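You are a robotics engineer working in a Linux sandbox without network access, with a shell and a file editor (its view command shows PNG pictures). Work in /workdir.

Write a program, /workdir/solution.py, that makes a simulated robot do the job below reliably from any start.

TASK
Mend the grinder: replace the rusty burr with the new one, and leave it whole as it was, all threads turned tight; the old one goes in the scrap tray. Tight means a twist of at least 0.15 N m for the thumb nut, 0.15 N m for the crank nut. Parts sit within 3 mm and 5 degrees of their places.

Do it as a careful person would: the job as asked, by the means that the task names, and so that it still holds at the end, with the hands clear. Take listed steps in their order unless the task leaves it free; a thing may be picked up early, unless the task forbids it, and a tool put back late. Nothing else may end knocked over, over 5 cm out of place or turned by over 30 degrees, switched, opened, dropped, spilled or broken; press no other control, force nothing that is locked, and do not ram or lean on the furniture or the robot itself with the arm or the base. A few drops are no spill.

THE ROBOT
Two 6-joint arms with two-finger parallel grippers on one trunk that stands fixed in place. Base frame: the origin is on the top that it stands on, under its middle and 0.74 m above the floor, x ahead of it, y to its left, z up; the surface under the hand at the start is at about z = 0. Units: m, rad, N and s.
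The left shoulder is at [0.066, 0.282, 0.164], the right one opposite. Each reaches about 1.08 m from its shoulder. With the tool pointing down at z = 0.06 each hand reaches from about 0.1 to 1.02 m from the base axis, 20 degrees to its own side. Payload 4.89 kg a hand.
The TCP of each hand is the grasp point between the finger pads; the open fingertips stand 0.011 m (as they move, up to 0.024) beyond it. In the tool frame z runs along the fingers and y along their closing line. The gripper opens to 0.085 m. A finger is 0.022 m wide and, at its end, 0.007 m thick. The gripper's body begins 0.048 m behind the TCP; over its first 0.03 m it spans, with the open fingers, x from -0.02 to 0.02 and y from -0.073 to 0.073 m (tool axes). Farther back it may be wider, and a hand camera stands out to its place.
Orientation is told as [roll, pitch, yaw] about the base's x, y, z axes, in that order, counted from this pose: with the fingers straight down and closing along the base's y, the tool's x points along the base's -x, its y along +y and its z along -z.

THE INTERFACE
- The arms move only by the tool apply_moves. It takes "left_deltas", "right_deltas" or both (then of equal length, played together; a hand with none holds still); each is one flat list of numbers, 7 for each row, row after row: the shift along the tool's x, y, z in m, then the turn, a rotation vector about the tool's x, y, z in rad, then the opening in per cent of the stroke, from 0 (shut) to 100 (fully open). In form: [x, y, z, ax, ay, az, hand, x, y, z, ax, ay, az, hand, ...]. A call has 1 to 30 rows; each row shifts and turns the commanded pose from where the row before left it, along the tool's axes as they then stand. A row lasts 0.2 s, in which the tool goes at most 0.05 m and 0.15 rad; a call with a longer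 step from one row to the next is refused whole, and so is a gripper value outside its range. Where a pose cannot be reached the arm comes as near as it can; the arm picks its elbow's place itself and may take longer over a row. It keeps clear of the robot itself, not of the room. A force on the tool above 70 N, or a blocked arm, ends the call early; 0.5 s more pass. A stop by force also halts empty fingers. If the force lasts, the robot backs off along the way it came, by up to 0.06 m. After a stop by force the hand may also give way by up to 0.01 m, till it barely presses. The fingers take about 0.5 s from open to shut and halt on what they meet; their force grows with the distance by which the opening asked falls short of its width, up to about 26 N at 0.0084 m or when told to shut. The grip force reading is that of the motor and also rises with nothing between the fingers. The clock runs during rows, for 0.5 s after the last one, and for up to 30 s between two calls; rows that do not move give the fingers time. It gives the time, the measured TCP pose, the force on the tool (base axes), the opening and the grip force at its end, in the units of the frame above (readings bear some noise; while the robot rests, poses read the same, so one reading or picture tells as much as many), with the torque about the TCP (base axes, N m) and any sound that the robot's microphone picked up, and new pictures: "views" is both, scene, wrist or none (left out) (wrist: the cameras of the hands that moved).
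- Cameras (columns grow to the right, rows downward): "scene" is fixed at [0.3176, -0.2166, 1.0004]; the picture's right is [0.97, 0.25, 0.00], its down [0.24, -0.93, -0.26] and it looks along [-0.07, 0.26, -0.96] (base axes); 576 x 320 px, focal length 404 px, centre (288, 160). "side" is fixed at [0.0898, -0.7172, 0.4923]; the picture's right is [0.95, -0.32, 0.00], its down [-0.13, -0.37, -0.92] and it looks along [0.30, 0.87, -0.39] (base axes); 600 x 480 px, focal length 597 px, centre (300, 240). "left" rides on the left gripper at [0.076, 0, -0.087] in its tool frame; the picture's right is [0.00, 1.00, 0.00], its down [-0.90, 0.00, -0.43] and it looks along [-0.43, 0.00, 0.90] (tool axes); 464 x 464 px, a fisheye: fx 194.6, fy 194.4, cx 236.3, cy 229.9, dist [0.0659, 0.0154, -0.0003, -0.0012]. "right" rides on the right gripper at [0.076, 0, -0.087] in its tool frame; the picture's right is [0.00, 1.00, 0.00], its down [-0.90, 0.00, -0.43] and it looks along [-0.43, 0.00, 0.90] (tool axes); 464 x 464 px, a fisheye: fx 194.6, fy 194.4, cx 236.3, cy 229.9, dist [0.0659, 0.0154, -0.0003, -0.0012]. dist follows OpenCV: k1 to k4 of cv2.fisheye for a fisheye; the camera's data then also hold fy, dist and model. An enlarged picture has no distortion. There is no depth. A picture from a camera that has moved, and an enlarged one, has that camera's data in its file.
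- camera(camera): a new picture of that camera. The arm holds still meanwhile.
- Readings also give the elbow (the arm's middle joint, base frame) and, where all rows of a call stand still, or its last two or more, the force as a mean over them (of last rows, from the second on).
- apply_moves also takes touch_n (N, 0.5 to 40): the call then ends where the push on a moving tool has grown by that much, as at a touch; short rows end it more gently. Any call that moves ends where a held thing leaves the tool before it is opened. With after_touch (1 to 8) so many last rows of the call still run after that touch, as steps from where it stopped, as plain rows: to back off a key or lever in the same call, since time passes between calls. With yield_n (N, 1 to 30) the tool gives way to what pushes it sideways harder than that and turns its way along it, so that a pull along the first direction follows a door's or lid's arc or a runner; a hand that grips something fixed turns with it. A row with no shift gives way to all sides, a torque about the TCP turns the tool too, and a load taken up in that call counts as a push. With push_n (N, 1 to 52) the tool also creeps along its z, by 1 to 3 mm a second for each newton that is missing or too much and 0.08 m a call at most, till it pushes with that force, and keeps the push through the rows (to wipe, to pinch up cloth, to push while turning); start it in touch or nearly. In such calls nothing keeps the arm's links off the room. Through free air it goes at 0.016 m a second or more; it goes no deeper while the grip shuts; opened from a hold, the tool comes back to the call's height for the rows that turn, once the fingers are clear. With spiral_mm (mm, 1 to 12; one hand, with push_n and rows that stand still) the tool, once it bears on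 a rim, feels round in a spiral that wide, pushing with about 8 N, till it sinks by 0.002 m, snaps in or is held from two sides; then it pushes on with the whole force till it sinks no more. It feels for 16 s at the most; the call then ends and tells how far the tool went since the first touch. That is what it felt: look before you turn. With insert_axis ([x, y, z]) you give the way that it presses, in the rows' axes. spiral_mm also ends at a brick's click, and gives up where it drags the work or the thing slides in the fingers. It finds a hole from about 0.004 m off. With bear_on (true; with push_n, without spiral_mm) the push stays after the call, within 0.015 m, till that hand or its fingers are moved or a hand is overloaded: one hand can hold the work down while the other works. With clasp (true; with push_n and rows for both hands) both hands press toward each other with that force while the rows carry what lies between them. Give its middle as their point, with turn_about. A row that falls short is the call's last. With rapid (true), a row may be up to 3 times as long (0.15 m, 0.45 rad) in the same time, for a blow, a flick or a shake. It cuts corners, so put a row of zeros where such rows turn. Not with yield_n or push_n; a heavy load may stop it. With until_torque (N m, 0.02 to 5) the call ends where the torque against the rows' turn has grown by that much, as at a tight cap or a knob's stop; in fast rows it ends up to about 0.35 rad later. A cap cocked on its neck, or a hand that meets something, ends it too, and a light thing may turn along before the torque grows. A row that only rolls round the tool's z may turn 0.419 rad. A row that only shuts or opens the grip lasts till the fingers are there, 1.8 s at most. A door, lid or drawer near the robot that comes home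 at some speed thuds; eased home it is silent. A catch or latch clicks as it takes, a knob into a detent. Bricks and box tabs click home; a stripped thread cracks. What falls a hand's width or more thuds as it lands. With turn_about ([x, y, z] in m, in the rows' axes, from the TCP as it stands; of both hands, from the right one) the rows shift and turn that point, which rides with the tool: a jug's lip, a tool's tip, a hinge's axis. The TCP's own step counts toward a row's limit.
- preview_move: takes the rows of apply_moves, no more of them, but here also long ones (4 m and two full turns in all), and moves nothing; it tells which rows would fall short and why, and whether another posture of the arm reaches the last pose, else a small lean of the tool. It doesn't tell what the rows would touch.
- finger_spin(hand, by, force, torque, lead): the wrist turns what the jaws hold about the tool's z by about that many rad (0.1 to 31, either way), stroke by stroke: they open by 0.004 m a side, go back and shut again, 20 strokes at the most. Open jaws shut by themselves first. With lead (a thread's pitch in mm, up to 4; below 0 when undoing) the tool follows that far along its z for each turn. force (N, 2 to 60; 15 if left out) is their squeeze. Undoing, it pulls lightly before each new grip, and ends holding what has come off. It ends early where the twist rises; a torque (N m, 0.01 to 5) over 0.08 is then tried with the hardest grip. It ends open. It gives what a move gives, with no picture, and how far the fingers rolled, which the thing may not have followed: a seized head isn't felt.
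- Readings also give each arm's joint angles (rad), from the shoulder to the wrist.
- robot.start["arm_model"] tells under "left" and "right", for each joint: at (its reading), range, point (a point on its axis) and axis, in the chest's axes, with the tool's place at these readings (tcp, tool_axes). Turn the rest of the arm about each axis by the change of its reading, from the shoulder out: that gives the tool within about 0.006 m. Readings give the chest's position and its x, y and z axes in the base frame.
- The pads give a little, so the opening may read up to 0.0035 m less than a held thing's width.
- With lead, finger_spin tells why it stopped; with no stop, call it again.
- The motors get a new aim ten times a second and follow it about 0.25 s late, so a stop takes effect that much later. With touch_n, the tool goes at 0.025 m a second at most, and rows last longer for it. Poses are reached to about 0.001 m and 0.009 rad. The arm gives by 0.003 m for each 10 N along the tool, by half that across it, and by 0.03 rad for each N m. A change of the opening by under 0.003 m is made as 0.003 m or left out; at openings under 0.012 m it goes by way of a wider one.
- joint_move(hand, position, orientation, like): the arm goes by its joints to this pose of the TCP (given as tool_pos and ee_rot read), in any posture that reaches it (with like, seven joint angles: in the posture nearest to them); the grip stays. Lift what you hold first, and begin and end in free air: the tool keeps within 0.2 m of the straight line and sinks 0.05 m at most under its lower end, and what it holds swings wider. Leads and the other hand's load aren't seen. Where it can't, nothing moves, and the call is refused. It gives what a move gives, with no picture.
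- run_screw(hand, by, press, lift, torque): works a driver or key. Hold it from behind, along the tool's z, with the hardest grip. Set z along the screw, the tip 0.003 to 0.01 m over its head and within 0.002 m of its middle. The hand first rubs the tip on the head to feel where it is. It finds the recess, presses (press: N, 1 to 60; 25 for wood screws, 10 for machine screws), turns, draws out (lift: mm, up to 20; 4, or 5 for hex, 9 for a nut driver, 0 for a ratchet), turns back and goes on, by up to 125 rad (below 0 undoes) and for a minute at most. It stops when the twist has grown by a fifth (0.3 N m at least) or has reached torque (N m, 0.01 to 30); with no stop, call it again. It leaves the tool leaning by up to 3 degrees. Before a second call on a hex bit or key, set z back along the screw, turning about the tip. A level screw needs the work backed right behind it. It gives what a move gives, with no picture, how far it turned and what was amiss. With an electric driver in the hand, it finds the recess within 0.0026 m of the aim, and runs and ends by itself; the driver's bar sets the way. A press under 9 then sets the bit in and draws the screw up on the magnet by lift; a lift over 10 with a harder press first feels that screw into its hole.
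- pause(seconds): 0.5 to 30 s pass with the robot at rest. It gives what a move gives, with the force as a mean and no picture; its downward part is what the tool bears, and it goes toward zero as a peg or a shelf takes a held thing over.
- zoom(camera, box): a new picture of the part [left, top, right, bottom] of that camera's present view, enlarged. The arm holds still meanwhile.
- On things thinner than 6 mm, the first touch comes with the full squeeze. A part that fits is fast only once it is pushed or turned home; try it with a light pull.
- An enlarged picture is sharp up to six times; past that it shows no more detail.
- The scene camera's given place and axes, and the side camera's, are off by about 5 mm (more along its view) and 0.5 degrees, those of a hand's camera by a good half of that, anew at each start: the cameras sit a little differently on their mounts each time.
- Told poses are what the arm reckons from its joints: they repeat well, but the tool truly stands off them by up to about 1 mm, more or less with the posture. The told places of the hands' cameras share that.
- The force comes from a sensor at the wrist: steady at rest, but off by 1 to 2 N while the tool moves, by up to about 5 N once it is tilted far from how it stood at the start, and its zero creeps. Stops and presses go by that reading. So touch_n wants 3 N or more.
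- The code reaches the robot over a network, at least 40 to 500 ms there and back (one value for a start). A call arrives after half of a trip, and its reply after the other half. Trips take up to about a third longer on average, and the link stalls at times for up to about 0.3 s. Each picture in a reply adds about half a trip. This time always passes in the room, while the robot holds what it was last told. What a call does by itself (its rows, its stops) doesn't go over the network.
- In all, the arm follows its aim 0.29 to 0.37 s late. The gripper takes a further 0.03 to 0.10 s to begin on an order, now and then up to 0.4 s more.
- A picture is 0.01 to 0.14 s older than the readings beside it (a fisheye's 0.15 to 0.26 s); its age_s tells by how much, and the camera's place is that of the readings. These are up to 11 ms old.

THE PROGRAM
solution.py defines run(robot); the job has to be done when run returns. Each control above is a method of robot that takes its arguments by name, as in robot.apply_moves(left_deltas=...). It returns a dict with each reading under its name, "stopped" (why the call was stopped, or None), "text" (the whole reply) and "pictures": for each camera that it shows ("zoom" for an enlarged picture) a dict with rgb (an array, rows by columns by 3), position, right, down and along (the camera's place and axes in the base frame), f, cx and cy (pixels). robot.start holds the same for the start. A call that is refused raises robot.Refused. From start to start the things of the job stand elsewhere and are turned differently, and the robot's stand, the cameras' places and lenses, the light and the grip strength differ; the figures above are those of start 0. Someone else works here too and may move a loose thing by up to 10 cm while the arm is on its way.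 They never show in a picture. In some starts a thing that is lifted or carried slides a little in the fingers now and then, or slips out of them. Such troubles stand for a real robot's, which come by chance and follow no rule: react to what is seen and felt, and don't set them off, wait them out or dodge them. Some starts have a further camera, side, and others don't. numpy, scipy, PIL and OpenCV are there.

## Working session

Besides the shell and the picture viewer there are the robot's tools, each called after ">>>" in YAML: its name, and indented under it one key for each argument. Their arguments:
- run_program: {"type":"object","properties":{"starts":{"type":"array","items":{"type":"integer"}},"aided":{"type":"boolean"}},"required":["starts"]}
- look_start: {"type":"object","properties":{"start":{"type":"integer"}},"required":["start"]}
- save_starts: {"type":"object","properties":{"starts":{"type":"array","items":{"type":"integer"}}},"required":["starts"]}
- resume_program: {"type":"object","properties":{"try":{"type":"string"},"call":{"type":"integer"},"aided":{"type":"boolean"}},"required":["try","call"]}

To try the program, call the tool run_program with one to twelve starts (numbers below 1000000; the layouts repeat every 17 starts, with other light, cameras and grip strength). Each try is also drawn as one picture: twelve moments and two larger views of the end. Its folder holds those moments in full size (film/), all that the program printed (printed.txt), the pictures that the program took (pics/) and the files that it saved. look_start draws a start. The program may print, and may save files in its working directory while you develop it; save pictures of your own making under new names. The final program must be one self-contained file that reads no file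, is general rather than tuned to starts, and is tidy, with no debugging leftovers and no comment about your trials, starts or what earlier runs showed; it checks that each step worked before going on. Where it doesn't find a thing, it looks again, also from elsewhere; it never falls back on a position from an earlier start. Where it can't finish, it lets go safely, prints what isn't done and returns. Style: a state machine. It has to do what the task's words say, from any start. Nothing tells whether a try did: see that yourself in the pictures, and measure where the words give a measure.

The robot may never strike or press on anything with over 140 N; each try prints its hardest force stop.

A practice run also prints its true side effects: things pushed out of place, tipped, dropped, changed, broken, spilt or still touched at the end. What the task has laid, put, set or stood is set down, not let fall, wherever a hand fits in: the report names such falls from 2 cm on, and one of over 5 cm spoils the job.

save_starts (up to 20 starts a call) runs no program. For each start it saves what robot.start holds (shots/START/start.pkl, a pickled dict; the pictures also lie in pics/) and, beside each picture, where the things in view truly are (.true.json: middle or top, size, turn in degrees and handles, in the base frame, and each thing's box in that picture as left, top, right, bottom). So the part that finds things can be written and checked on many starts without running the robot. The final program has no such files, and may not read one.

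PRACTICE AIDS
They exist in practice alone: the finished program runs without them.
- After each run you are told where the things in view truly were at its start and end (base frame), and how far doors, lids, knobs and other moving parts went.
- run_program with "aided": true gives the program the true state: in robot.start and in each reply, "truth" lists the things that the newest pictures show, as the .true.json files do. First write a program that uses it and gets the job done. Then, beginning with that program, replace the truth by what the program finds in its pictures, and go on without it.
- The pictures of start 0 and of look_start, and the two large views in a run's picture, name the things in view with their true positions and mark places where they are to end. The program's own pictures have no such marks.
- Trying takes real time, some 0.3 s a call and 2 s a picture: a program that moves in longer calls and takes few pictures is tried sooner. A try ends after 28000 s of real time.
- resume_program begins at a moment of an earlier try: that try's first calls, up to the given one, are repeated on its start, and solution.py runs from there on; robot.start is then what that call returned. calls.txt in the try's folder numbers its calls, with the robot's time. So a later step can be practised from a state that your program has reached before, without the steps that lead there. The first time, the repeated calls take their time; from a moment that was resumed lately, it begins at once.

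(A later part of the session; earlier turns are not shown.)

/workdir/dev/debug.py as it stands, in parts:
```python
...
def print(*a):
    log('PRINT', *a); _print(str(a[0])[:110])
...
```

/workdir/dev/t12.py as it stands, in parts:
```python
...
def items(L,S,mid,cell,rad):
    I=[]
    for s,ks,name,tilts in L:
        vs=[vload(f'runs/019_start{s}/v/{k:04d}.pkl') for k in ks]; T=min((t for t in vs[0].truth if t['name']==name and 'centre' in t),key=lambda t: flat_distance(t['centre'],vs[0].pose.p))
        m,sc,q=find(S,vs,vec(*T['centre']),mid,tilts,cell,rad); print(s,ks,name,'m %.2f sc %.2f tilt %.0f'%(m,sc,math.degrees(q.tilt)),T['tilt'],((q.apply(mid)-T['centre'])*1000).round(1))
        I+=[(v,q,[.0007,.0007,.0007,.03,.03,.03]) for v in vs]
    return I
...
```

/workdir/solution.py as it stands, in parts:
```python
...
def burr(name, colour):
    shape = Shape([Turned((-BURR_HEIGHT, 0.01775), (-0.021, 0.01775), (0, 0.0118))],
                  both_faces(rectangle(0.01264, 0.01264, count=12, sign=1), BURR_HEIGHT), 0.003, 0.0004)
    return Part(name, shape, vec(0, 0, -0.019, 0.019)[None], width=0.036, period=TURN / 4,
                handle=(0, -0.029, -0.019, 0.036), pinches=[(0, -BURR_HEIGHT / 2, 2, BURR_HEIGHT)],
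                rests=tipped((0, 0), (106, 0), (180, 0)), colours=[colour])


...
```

>>> run_program:
  starts: [408,410,411,412,414,415,416,417,419,420]

```text
start 408: the program ran to its end; ended at 2490 s after 1349 calls; force stops 0; side effects: none; picture: runs/042_start408/film.png
truly, at the start (base frame, m): grinder box middle [0.234, 0.092, 0.053], turned -80.0 degrees; grounds box middle [0.209, 0.087, 0.035], turned -80.0 degrees; grinder spindle middle [0.234, 0.091, 0.137], turned -125.0 degrees; burr middle [0.399, 0.339, 0.02], turned -50.0 degrees; grinder hopper middle [0.234, 0.092, 0.133], turned -35.0 degrees; grinder crank middle [0.209, 0.056, 0.207], turned -125.0 degrees; thumb nut middle [0.167, 0.139, 0.101], turned -80.0 degrees; thumb nut middle [0.301, 0.045, 0.101], turned -80.0 degrees; crank nut middle [0.233, 0.091, 0.205], turned -125.0 degrees; rusty burr middle [0.234, 0.092, 0.107], turned -125.0 degrees; grinder scrap top [0.352, -0.165, 0.004], turned -99.0 degrees; grinder leaflet middle [0.642, 0.128, 0.133], turned -86.0 degrees
truly, at the end (base frame, m): grinder box middle [0.232, 0.091, 0.053], turned -80.0 degrees; grounds box middle [0.207, 0.087, 0.035], turned -81.0 degrees; grinder spindle middle [0.232, 0.092, 0.137], turned -128.0 degrees; burr middle [0.233, 0.092, 0.107], turned -128.0 degrees; grinder hopper middle [0.233, 0.092, 0.133], turned -35.0 degrees; grinder crank middle [0.208, 0.058, 0.207], turned -126.0 degrees; thumb nut middle [0.165, 0.139, 0.101], turned -16.0 degrees; thumb nut middle [0.299, 0.044, 0.101], turned 129.0 degrees; crank nut middle [0.232, 0.092, 0.204], turned 148.0 degrees; rusty burr middle [0.351, -0.164, 0.019], turned 23.0 degrees; grinder scrap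 top [0.352, -0.165, 0.004], turned -99.0 degrees; spares board middle [0.322, 0.34, 0.013], turned -105.0 degrees
truly, parts that move: brown mailer lid turns from 90 (shut) to 0 (open) degrees: -0 at the start, -0 to -0 on the way, -0 at the end
The grinder is mended.

start 410: the program ran to its end; ended at 2580 s after 1319 calls; force stops 0; side effects: none; picture: runs/042_start410/film.png
truly, at the start (base frame, m): grinder box middle [0.39, 0.055, 0.053], turned -143.0 degrees; grounds box middle [0.375, 0.075, 0.035], turned -143.0 degrees; grinder spindle middle [0.389, 0.055, 0.137], turned 172.0 degrees; burr middle [0.287, 0.335, 0.022], turned 2.0 degrees; grinder hopper middle [0.39, 0.055, 0.133], turned -98.0 degrees; grinder crank middle [0.347, 0.061, 0.207], turned 172.0 degrees; thumb nut middle [0.401, 0.137, 0.101], turned -143.0 degrees; thumb nut middle [0.379, -0.026, 0.101], turned -143.0 degrees; crank nut middle [0.389, 0.055, 0.205], turned 172.0 degrees; rusty burr middle [0.39, 0.055, 0.107], turned 172.0 degrees; grinder scrap top [0.372, -0.158, 0.004], turned -89.0 degrees; grinder leaflet middle [0.636, 0.079, 0.133], turned -87.0 degrees; scrap tray middle [0.372, -0.158, 0.013], turned -89.0 degrees; spares board middle [0.363, 0.333, 0.013], turned -70.0 degrees
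truly, at the end (base frame, m): grinder box middle [0.387, 0.056, 0.053], turned -143.0 degrees; grounds box middle [0.372, 0.076, 0.035], turned -143.0 degrees; grinder spindle middle [0.388, 0.057, 0.137], turned 169.0 degrees; burr middle [0.387, 0.057, 0.107], turned 78.0 degrees; grinder hopper middle [0.388, 0.057, 0.133], turned -98.0 degrees; grinder crank middle [0.346, 0.063, 0.208], turned 171.0 degrees; thumb nut middle [0.398, 0.138, 0.101], turned -84.0 degrees; thumb nut middle [0.376, -0.025, 0.101], turned 125.0 degrees; crank nut middle [0.388, 0.057, 0.204], turned -6.0 degrees; rusty burr middle [0.371, -0.158, 0.019], turned -23.0 degrees; grinder scrap top [0.372, -0.158, 0.004], turned -89.0 degrees; spares board middle [0.363, 0.333, 0.013], turned -70.0 degrees
truly, parts that move: brown mailer right outer wall turns from 90 (shut) to 0 (open) degrees: 0 at the start, 0 to 0 on the way, 0 at the end
The grinder is mended.

start 411: the program ran to its end; ended at 2112 s after 1403 calls; force stops 0; side effects: none; picture: runs/042_start411/film.png
truly, at the start (base frame, m): grinder box middle [0.254, -0.021, 0.053], turned -62.0 degrees; grounds box middle [0.232, -0.033, 0.035], turned -62.0 degrees; grinder spindle middle [0.254, -0.021, 0.137], turned -107.0 degrees; burr middle [0.351, 0.301, 0.025], turned -140.0 degrees; grinder hopper middle [0.254, -0.021, 0.133], turned -17.0 degrees; grinder crank middle [0.242, -0.062, 0.207], turned -107.0 degrees; thumb nut middle [0.175, 0.002, 0.101], turned -62.0 degrees; thumb nut middle [0.333, -0.044, 0.101], turned -62.0 degrees; crank nut middle [0.254, -0.022, 0.205], turned -107.0 degrees; rusty burr middle [0.254, -0.021, 0.107], turned -107.0 degrees; grinder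 scrap top [0.374, -0.305, 0.004], turned -104.0 degrees; grinder leaflet middle [0.666, 0.046, 0.133], turned -81.0 degrees; scrap tray middle [0.374, -0.305, 0.013], turned -104.0 degrees
truly, at the end (base frame, m): grinder box middle [0.253, -0.022, 0.053], turned -62.0 degrees; grounds box middle [0.231, -0.033, 0.035], turned -62.0 degrees; grinder spindle middle [0.253, -0.021, 0.137], turned -111.0 degrees; burr middle [0.253, -0.022, 0.107], turned 158.0 degrees; grinder hopper middle [0.253, -0.021, 0.133], turned -17.0 degrees; grinder crank middle [0.24, -0.061, 0.207], turned -109.0 degrees; thumb nut middle [0.175, 0.002, 0.101], turned 25.0 degrees; thumb nut middle [0.332, -0.046, 0.101], turned 172.0 degrees; crank nut middle [0.253, -0.021, 0.204], turned -124.0 degrees; rusty burr middle [0.374, -0.305, 0.019], turned 23.0 degrees; grinder scrap top [0.374, -0.305, 0.004], turned -104.0 degrees; scrap tray middle [0.374, -0.305, 0.013], turned -104.0 degrees; spares board middle [0.329, 0.228, 0.013], turned -68.0 degrees
PUT_ON: the hopper is not in the left fingers
The grinder is mended.

start 412: the program ran to its end; ended at 2384 s after 1456 calls; force stops 0; side effects: none; picture: runs/042_start412/film.png
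truly, at the start (base frame, m): grinder box middle [0.176, 0.062, 0.053], turned -93.0 degrees; grounds box middle [0.152, 0.063, 0.035], turned -93.0 degrees; grinder spindle middle [0.176, 0.062, 0.137], turned -138.0 degrees; burr middle [0.238, 0.278, 0.021], turned -86.0 degrees; grinder hopper middle [0.176, 0.062, 0.133], turned -48.0 degrees; grinder crank middle [0.145, 0.033, 0.207], turned -138.0 degrees; thumb nut middle [0.122, 0.123, 0.101], turned -93.0 degrees; thumb nut middle [0.231, 0.001, 0.101], turned -93.0 degrees; crank nut middle [0.176, 0.061, 0.205], turned -138.0 degrees; rusty burr middle [0.176, 0.062, 0.107], turned -138.0 degrees; grinder scrap top [0.305, -0.27, 0.004], turned -113.0 degrees; grinder leaflet middle [0.556, 0.034, 0.133], turned -101.0 degrees
truly, at the end (base frame, m): grinder box middle [0.174, 0.061, 0.053], turned -93.0 degrees; grinder spindle middle [0.174, 0.061, 0.137], turned -137.0 degrees; burr middle [0.175, 0.061, 0.107], turned -137.0 degrees; grinder hopper middle [0.174, 0.061, 0.133], turned -49.0 degrees; grinder crank middle [0.143, 0.033, 0.207], turned -137.0 degrees; thumb nut middle [0.12, 0.122, 0.101], turned -9.0 degrees; thumb nut middle [0.229, 0.0, 0.101], turned 73.0 degrees; crank nut middle [0.174, 0.061, 0.204], turned 158.0 degrees; rusty burr middle [0.306, -0.27, 0.019], turned 45.0 degrees; grinder scrap top [0.305, -0.27, 0.004], turned -113.0 degrees; scrap tray middle [0.305, -0.27, 0.013], turned -113.0 degrees; spares board middle [0.309, 0.258, 0.013], turned -112.0 degrees
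START_CRANK_NUT: the crank nut is not in the left fingers
The grinder is mended.

start 414: the program ran to its end; ended at 2170 s after 1340 calls; force stops 0; side effects: none; picture: runs/042_start414/film.png
truly, at the start (base frame, m): grinder box middle [0.354, 0.062, 0.053], turned -119.0 degrees; grounds box middle [0.333, 0.074, 0.035], turned -119.0 degrees; grinder spindle middle [0.354, 0.062, 0.137], turned -164.0 degrees; burr middle [0.401, 0.374, 0.025], turned 39.0 degrees; grinder hopper middle [0.354, 0.062, 0.133], turned -74.0 degrees; grinder crank middle [0.313, 0.05, 0.207], turned -164.0 degrees; thumb nut middle [0.332, 0.141, 0.101], turned -119.0 degrees; thumb nut middle [0.377, -0.016, 0.101], turned -119.0 degrees; crank nut middle [0.354, 0.062, 0.205], turned -164.0 degrees; rusty burr middle [0.354, 0.062, 0.107], turned -164.0 degrees; grinder scrap top [0.331, -0.153, 0.004], turned -89.0 degrees
truly, at the end (base frame, m): grinder box middle [0.353, 0.062, 0.053], turned -119.0 degrees; grounds box middle [0.33, 0.074, 0.035], turned -119.0 degrees; grinder spindle middle [0.352, 0.062, 0.137], turned -165.0 degrees; burr middle [0.353, 0.062, 0.107], turned 103.0 degrees; grinder hopper middle [0.353, 0.062, 0.133], turned -74.0 degrees; grinder crank middle [0.312, 0.05, 0.207], turned -164.0 degrees; thumb nut middle [0.33, 0.141, 0.101], turned -77.0 degrees; thumb nut middle [0.376, -0.017, 0.101], turned 21.0 degrees; crank nut middle [0.352, 0.062, 0.205], turned -136.0 degrees; rusty burr middle [0.331, -0.153, 0.019], turned -67.0 degrees; grinder scrap top [0.331, -0.153, 0.004], turned -89.0 degrees; spares board middle [0.382, 0.401, 0.013], turned -101.0 degrees
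truly, parts that move: brown mailer right inner wall turns from 90 (shut) to 0 (open) degrees: 0 at the start, 0 to 0 on the way, 0 at the end
PUT_ON: the new burr is not in the left fingers
The grinder is mended.

start 415: the program ran to its end; ended at 2082 s after 1313 calls; force stops 0; side effects: none; picture: runs/042_start415/film.png
truly, at the start (base frame, m): grinder box middle [0.302, 0.062, 0.053], turned -73.0 degrees; grounds box middle [0.279, 0.055, 0.035], turned -73.0 degrees; grinder spindle middle [0.302, 0.062, 0.137], turned -118.0 degrees; burr middle [0.36, 0.276, 0.025], turned -43.0 degrees; grinder hopper middle [0.302, 0.062, 0.133], turned -28.0 degrees; grinder crank middle [0.282, 0.024, 0.207], turned -118.0 degrees; thumb nut middle [0.23, 0.1, 0.101], turned -73.0 degrees; thumb nut middle [0.375, 0.024, 0.101], turned -73.0 degrees; crank nut middle [0.302, 0.062, 0.205], turned -118.0 degrees; rusty burr middle [0.302, 0.062, 0.107], turned -118.0 degrees; grinder scrap top [0.394, -0.224, 0.004], turned -70.0 degrees; grinder leaflet middle [0.664, -0.014, 0.133], turned -77.0 degrees; scrap tray middle [0.394, -0.224, 0.013], turned -70.0 degrees
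truly, at the end (base frame, m): grinder box middle [0.3, 0.062, 0.053], turned -73.0 degrees; grounds box middle [0.276, 0.054, 0.035], turned -73.0 degrees; grinder spindle middle [0.3, 0.062, 0.137], turned -118.0 degrees; burr middle [0.3, 0.062, 0.107], turned -29.0 degrees; grinder hopper middle [0.3, 0.062, 0.133], turned -28.0 degrees; grinder crank middle [0.28, 0.025, 0.207], turned -118.0 degrees; thumb nut middle [0.227, 0.1, 0.101], turned -82.0 degrees; thumb nut middle [0.373, 0.024, 0.101], turned 151.0 degrees; crank nut middle [0.3, 0.062, 0.204], turned 127.0 degrees; rusty burr middle [0.394, -0.223, 0.019], turned 45.0 degrees; grinder scrap top [0.394, -0.224, 0.004], turned -70.0 degrees; scrap tray middle [0.394, -0.224, 0.013], turned -70.0 degrees; spares board middle [0.324, 0.284, 0.013], turned -116.0 degrees
truly, parts that move: brown mailer left outer wall turns from 90 (shut) to 0 (open) degrees: 0 at the start, 0 to 0 on the way, 0 at the end; brown mailer right outer wall turns from 90 (shut) to 0 (open) degrees: 0 at the start, 0 to 0 on the way, 0 at the end; brown mailer left inner wall turns from 90 (shut) to 0 (open) degrees: 0 at the start, 0 to 0 on the way, 0 at the end; brown mailer right inner wall turns from 90 (shut) to 0 (open) degrees: 0 at the start, 0 to 0 on the way, 0 at the end; brown mailer right wall top turns from 90 (shut) to 0 (open) degrees: 0 at the start, 0 to 0 on the way, 0 at the end
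UNDO_CRANK_NUT: the crank nut is not in the left fingers
The grinder is mended.

start 416: the program ran to its end; ended at 3623 s after 2149 calls; force stops 0; side effects: none; picture: runs/042_start416/film.png
truly, at the start (base frame, m): grinder box middle [0.211, 0.058, 0.053], turned -22.0 degrees; grounds box middle [0.202, 0.035, 0.035], turned -22.0 degrees; grinder spindle middle [0.211, 0.058, 0.137], turned -67.0 degrees; burr middle [0.199, 0.29, 0.022], turned 173.0 degrees; grinder hopper middle [0.211, 0.058, 0.133], turned 23.0 degrees; grinder crank middle [0.228, 0.019, 0.207], turned -67.0 degrees; thumb nut middle [0.136, 0.027, 0.101], turned -22.0 degrees; thumb nut middle [0.287, 0.09, 0.101], turned -22.0 degrees; crank nut middle [0.212, 0.058, 0.205], turned -67.0 degrees; rusty burr middle [0.211, 0.058, 0.107], turned -67.0 degrees; grinder scrap top [0.264, -0.161, 0.004], turned -122.0 degrees; grinder leaflet middle [0.555, 0.003, 0.133], turned -101.0 degrees; scrap tray middle [0.264, -0.161, 0.013], turned -122.0 degrees
truly, at the end (base frame, m): grinder box middle [0.211, 0.061, 0.053], turned -23.0 degrees; grounds box middle [0.2, 0.038, 0.035], turned -23.0 degrees; grinder spindle middle [0.211, 0.06, 0.137], turned -68.0 degrees; burr middle [0.211, 0.061, 0.107], turned 112.0 degrees; grinder hopper middle [0.212, 0.06, 0.133], turned 23.0 degrees; grinder crank middle [0.228, 0.02, 0.207], turned -68.0 degrees; thumb nut middle [0.135, 0.029, 0.101], turned 97.0 degrees; thumb nut middle [0.287, 0.092, 0.101], turned 42.0 degrees; crank nut middle [0.212, 0.059, 0.205], turned -35.0 degrees; rusty burr middle [0.264, -0.162, 0.019], turned -22.0 degrees; grinder scrap top [0.264, -0.161, 0.004], turned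 -122.0 degrees; spares board middle [0.244, 0.366, 0.013], turned -74.0 degrees
truly, parts that move: brown mailer right inner wall turns from 90 (shut) to 0 (open) degrees: 0 at the start, 0 to 0 on the way, 0 at the end; brown mailer left outer wall turns from 90 (shut) to 0 (open) degrees: 0 at the start, 0 to 0 on the way, 0 at the end; brown mailer left inner wall turns from 90 (shut) to 0 (open) degrees: 0 at the start, 0 to 0 on the way, 0 at the end; brown mailer left wall top turns from 90 (shut) to 0 (open) degrees: 0 at the start, 0 to 0 on the way, 0 at the end
FIT_THUMB_NUT: the first thumb nut is not in the left fingers
FIT_THUMB_NUT: the second thumb nut is not seen where it should be
FIT_THUMB_NUT: there is no way to grip the second thumb nut
FIT_THUMB_NUT: the right arm finds no free way
FIT_THUMB_NUT: there is no way to grip the second thumb nut
The grinder is mended.

start 417: the program ran to its end; ended at 2158 s after 1321 calls; force stops 0; side effects: none; picture: runs/042_start417/film.png
truly, at the start (base frame, m): grinder box middle [0.158, 0.127, 0.053], turned -67.0 degrees; grounds box middle [0.135, 0.117, 0.035], turned -67.0 degrees; grinder spindle middle [0.158, 0.127, 0.137], turned -112.0 degrees; burr middle [0.221, 0.387, 0.025], turned -164.0 degrees; grinder hopper middle [0.158, 0.127, 0.133], turned -22.0 degrees; grinder crank middle [0.142, 0.087, 0.207], turned -112.0 degrees; thumb nut middle [0.082, 0.158, 0.101], turned -67.0 degrees; thumb nut middle [0.234, 0.096, 0.101], turned -67.0 degrees; crank nut middle [0.157, 0.126, 0.205], turned -112.0 degrees; rusty burr middle [0.158, 0.127, 0.107], turned -112.0 degrees; grinder scrap top [0.304, -0.077, 0.004], turned -100.0 degrees; grinder leaflet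 middle [0.579, 0.155, 0.133], turned -85.0 degrees; scrap tray middle [0.304, -0.077, 0.013], turned -100.0 degrees
truly, at the end (base frame, m): grinder box middle [0.157, 0.126, 0.053], turned -68.0 degrees; grounds box middle [0.133, 0.117, 0.035], turned -68.0 degrees; grinder spindle middle [0.157, 0.127, 0.137], turned -114.0 degrees; burr middle [0.157, 0.126, 0.107], turned 65.0 degrees; grinder hopper middle [0.157, 0.127, 0.133], turned -23.0 degrees; grinder crank middle [0.14, 0.088, 0.207], turned -114.0 degrees; thumb nut middle [0.081, 0.158, 0.101], turned -2.0 degrees; thumb nut middle [0.232, 0.095, 0.101], turned 179.0 degrees; crank nut middle [0.157, 0.127, 0.204], turned -33.0 degrees; rusty burr middle [0.306, -0.078, 0.019], turned -23.0 degrees; grinder scrap top [0.304, -0.077, 0.004], turned -100.0 degrees; spares board middle [0.243, 0.336, 0.013], turned -77.0 degrees; grinder leaflet middle [0.579, 0.155, 0.133], turned -85.0 degrees
truly, parts that move: brown mailer lid turns from 90 (shut) to 0 (open) degrees: -0 at the start, -0 to -0 on the way, -0 at the end
The grinder is mended.

start 419: the program ran to its end; ended at 2420 s after 1325 calls; force stops 0; side effects: none; picture: runs/042_start419/film.png
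truly, at the start (base frame, m): grinder box middle [0.199, 0.055, 0.053], turned -155.0 degrees; grounds box middle [0.189, 0.078, 0.035], turned -155.0 degrees; grinder spindle middle [0.199, 0.055, 0.137], turned 160.0 degrees; burr middle [0.212, 0.3, 0.025], turned -43.0 degrees; grinder hopper middle [0.199, 0.055, 0.133], turned -110.0 degrees; grinder crank middle [0.159, 0.07, 0.207], turned 160.0 degrees; thumb nut middle [0.227, 0.132, 0.101], turned -155.0 degrees; thumb nut middle [0.172, -0.022, 0.101], turned -155.0 degrees; crank nut middle [0.199, 0.055, 0.205], turned 160.0 degrees; rusty burr middle [0.199, 0.055, 0.107], turned 160.0 degrees; grinder scrap top [0.243, -0.175, 0.004], turned -52.0 degrees; grinder leaflet middle [0.538, 0.061, 0.133], turned -82.0 degrees
truly, at the end (base frame, m): grinder box middle [0.198, 0.056, 0.053], turned -154.0 degrees; grounds box middle [0.187, 0.079, 0.035], turned -155.0 degrees; grinder spindle middle [0.198, 0.056, 0.137], turned 163.0 degrees; burr middle [0.198, 0.056, 0.107], turned 162.0 degrees; grinder hopper middle [0.198, 0.056, 0.133], turned -109.0 degrees; grinder crank middle [0.157, 0.069, 0.207], turned 163.0 degrees; thumb nut middle [0.225, 0.134, 0.101], turned -28.0 degrees; thumb nut middle [0.17, -0.021, 0.101], turned -169.0 degrees; crank nut middle [0.198, 0.056, 0.204], turned -174.0 degrees; rusty burr middle [0.244, -0.174, 0.019], turned -90.0 degrees; grinder scrap top [0.243, -0.175, 0.004], turned -52.0 degrees
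START_CRANK_NUT: the crank nut is not seen where it should be
The grinder is mended.

start 420: the program ran to its end; ended at 2404 s after 1335 calls; force stops 0; side effects: none; picture: runs/042_start420/film.png
truly, at the start (base frame, m): grinder box middle [0.211, 0.129, 0.053], turned -73.0 degrees; grounds box middle [0.187, 0.122, 0.035], turned -73.0 degrees; grinder spindle middle [0.21, 0.129, 0.137], turned -118.0 degrees; burr middle [0.381, 0.359, 0.025], turned -91.0 degrees; grinder hopper middle [0.211, 0.129, 0.133], turned -28.0 degrees; grinder crank middle [0.19, 0.091, 0.207], turned -118.0 degrees; thumb nut middle [0.138, 0.168, 0.101], turned -73.0 degrees; thumb nut middle [0.283, 0.091, 0.101], turned -73.0 degrees; crank nut middle [0.21, 0.129, 0.205], turned -118.0 degrees; rusty burr middle [0.211, 0.129, 0.107], turned -118.0 degrees; grinder scrap top [0.333, -0.091, 0.004], turned -104.0 degrees; grinder leaflet middle [0.624, 0.127, 0.133], turned -96.0 degrees; scrap tray middle [0.333, -0.091, 0.013], turned -104.0 degrees
truly, at the end (base frame, m): grinder box middle [0.209, 0.128, 0.053], turned -73.0 degrees; grounds box middle [0.185, 0.122, 0.035], turned -73.0 degrees; grinder spindle middle [0.209, 0.129, 0.137], turned -120.0 degrees; burr middle [0.209, 0.129, 0.107], turned -121.0 degrees; grinder hopper middle [0.209, 0.13, 0.133], turned -28.0 degrees; grinder crank middle [0.188, 0.092, 0.207], turned -120.0 degrees; thumb nut middle [0.136, 0.167, 0.101], turned 2.0 degrees; thumb nut middle [0.281, 0.09, 0.101], turned 172.0 degrees; crank nut middle [0.209, 0.129, 0.204], turned 131.0 degrees; rusty burr middle [0.332, -0.091, 0.019], turned 90.0 degrees; grinder scrap top [0.333, -0.091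, 0.004], turned -104.0 degrees; spares board middle [0.351, 0.36, 0.013], turned -80.0 degrees
The grinder is mended.
```

```bash
cd /workdir; ls runs/042_start408 | head; sed -n '1200,1204p' runs/042_start408/calls.txt | cut -c1-600; ls dev
```

```text
calls.txt
film
film.png
pics
printed.txt
solution.py
1200 2226.0 s apply_moves
1201 2227.4 s pause
1202 2231.2 s apply_moves
1203 2235.6 s apply_moves
1204 2237.0 s apply_moves
base.py
base2.py
build.sh
d1.py
debug.py
debug_old.py
dry.py
e1.py
e10.py
e11.py
e2.py
e3.py
e4.py
e5.py
e6.py
e7.py
e8.py
e9.py
ed.py
hunt_cases.pkl
leaf.pkl
leaf.py
m1.py
mc.py
mc2.py
mcplot.py
mcroute.py
mcwhy.py
mktruth.py
mont.py
old_job.py
plain.py
rcases.py
sheet.py
t.sh
t1.py
t10.py
t11.py
t12.py
t13.py
t14.py
t15.py
t16.py
t17.py
t18.py
t19.py
t2.py
t20.py
t21.py
t22.py
t23.py
t24.py
t25.py
t26.py
t27.py
t28.py
t3.py
t30.py
t31.py
t32.py
t33.py
t34.py
t35.py
t36.py
t37.py
t38.py
t39.py
t4.py
t40.py
t41.py
t42.py
t5.py
t6.py
t7.py
t8.py
t9.py
truth.pkl
unused.py
vt.py
wr.py
x1.py
x2.py
x_drop.py
x_play.py
x_play2.py
x_play3.py
x_play4.py
x_res318.py
```

View /workdir/runs/042_start416/film.png

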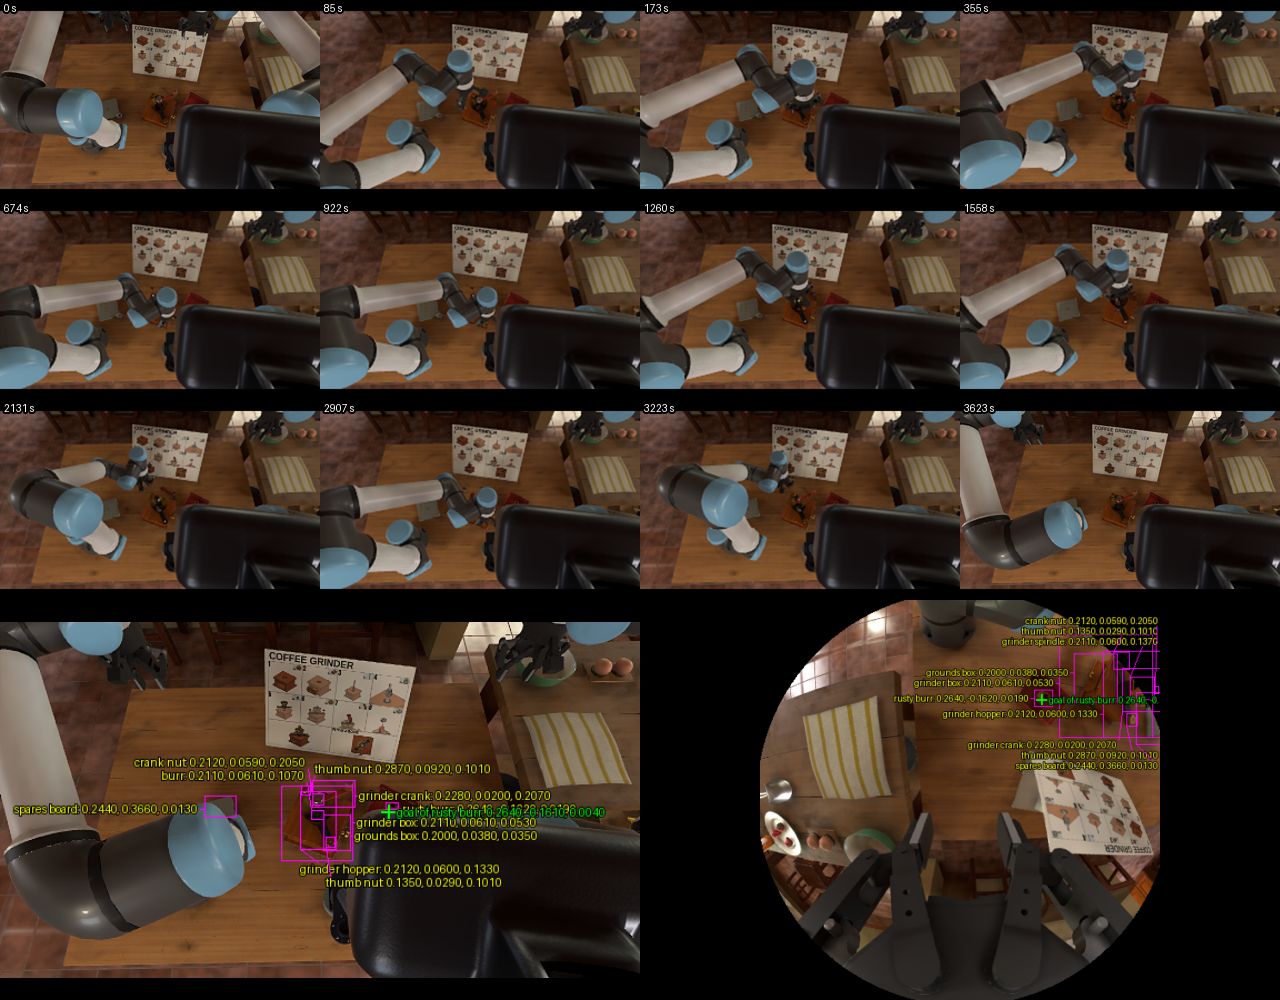

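```bash
cd /workdir; cat > tmp/chk.py <<'E'
import numpy as np, glob, cv2, math
# box(x,y,yaw) spindle(x,y,yaw) burr(x,y,z,yaw) hopper(x,y,z,yaw) crank(x,y,z,yaw) tn1 tn2 cn
D={408:((232,91,-80),(232,92,-128),(233,92,107,-128),(233,92,133,-35),(208,58,207,-126),(165,139,101),(299,44,101),(232,92,204)),
410:((387,56,-143),(388,57,169),(387,57,107,78),(388,57,133,-98),(346,63,208,171),(398,138,101),(376,-25,101),(388,57,204)),
411:((253,-22,-62),(253,-21,-111),(253,-22,107,158),(253,-21,133,-17),(240,-61,207,-109),(175,2,101),(332,-46,101),(253,-21,204)),
412:((174,61,-93),(174,61,-137),(175,61,107,-137),(174,61,133,-49),(143,33,207,-137),(120,122,101),(229,0,101),(174,61,204)),
414:((353,62,-119),(352,62,-165),(353,62,107,103),(353,62,133,-74),(312,50,207,-164),(330,141,101),(376,-17,101),(352,62,205)),
415:((300,62,-73),(300,62,-118),(300,62,107,-29),(300,62,133,-28),(280,25,207,-118),(227,100,101),(373,24,101),(300,62,204)),
416:((211,61,-23),(211,60,-68),(211,61,107,112),(212,60,133,23),(228,20,207,-68),(135,29,101),(287,92,101),(212,59,205)),
417:((157,126,-68),(157,127,-114),(157,126,107,65),(157,127,133,-23),(140,88,207,-114),(81,158,101),(232,95,101),(157,127,204)),
419:((198,56,-154),(198,56,163),(198,56,107,162),(198,56,133,-109),(157,69,207,163),(225,134,101),(170,-21,101),(198,56,204)),
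420:((209,128,-73),(209,129,-120),(209,129,107,-121),(209,130,133,-28),(188,92,207,-120),(136,167,101),(281,90,101),(209,129,204))}
w=lambda a,p:(a+p/2)%p-p/2
h=lambda a:np.array([math.cos(math.radians(a)),math.sin(math.radians(a))])
rows=[]
for s,(b,sp,bu,ho,cr,t1,t2,cn) in D.items():
    B=np.array(b[:2]);S=np.array(sp[:2]);d=lambda p,q,z:round(math.dist(p[:3],(*q,z)),1)
    print(s,'mm',d(bu,S,107),d(ho,B,133),d(cr,S+43*h(sp[2]),207),d(t1,B-82*h(b[2]+45),101),d(t2,B+82*h(b[2]+45),101),d(cn,S,204.6),'deg',w(bu[3]-sp[2],90),w(ho[3]-b[2]-45,180),w(cr[3]-sp[2],90))
    f=sorted(glob.glob(f'runs/042_start{s}/pics/*.png'),key=lambda n:int(n.split('/')[-1].split('_')[0]))
    rows.append(np.vstack([cv2.putText(cv2.resize(cv2.imread(x),(300,300)),str(s),(4,20),0,.7,(255,255,255),2) for x in (f[-4],f[-1])]))
cv2.imwrite('tmp/end042.png',np.vstack([np.hstack(rows[:5]),np.hstack(rows[5:])]))
E
python3 tmp/chk.py; cmp solution.py runs/042_start408/solution.py && echo same; cat runs/042_start4*/printed.txt | sort | uniq -c
```

```text
408 mm 1.0 1.4 2.5 1.0 0.2 0.6 deg 0.0 0.0 2.0
410 mm 1.0 1.4 2.4 0.9 0.5 0.6 deg -1.0 0.0 2.0
411 mm 1.0 1.0 2.4 0.4 0.6 0.6 deg -1.0 0.0 2.0
412 mm 1.0 0.0 1.4 0.9 0.1 0.6 deg 0.0 -1.0 0.0
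414 mm 1.0 0.0 1.8 0.4 0.4 0.4 deg -2.0 0.0 1.0
415 mm 0.0 0.0 1.0 0.8 0.8 0.6 deg -1.0 0.0 0.0
416 mm 1.0 1.4 0.9 1.3 0.3 1.5 deg 0.0 1.0 0.0
417 mm 1.0 1.0 0.6 0.5 1.1 0.6 deg -1.0 0.0 0.0
419 mm 0.0 0.0 0.4 0.6 1.4 0.6 deg -1.0 0.0 0.0
420 mm 0.0 2.0 0.6 0.8 0.6 0.6 deg -1.0 0.0 0.0
same
      1 FIT_THUMB_NUT: the first thumb nut is not in the left fingers
      1 FIT_THUMB_NUT: the right arm finds no free way
      1 FIT_THUMB_NUT: the second thumb nut is not seen where it should be
      2 FIT_THUMB_NUT: there is no way to grip the second thumb nut
      1 PUT_ON: the hopper is not in the left fingers
      1 PUT_ON: the new burr is not in the left fingers
      1 START_CRANK_NUT: the crank nut is not in the left fingers
      1 START_CRANK_NUT: the crank nut is not seen where it should be
     10 The grinder is mended.
      1 UNDO_CRANK_NUT: the crank nut is not in the left fingers
```

View /workdir/tmp/end042.png

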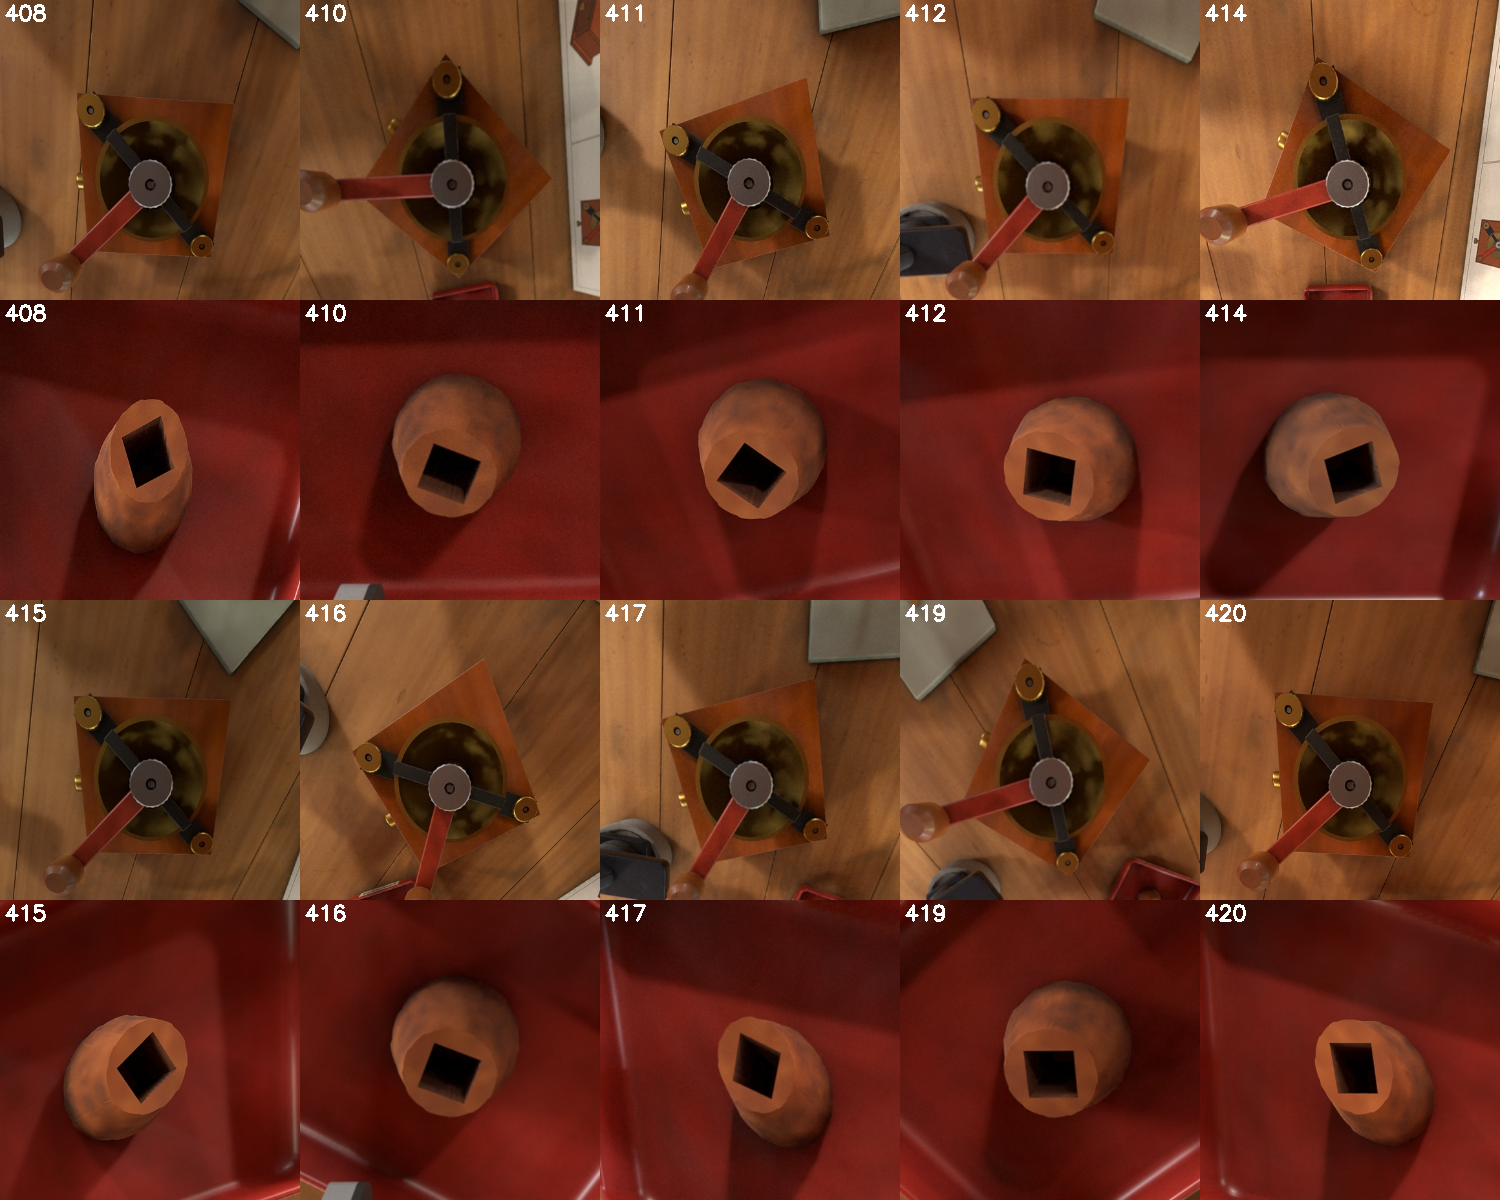

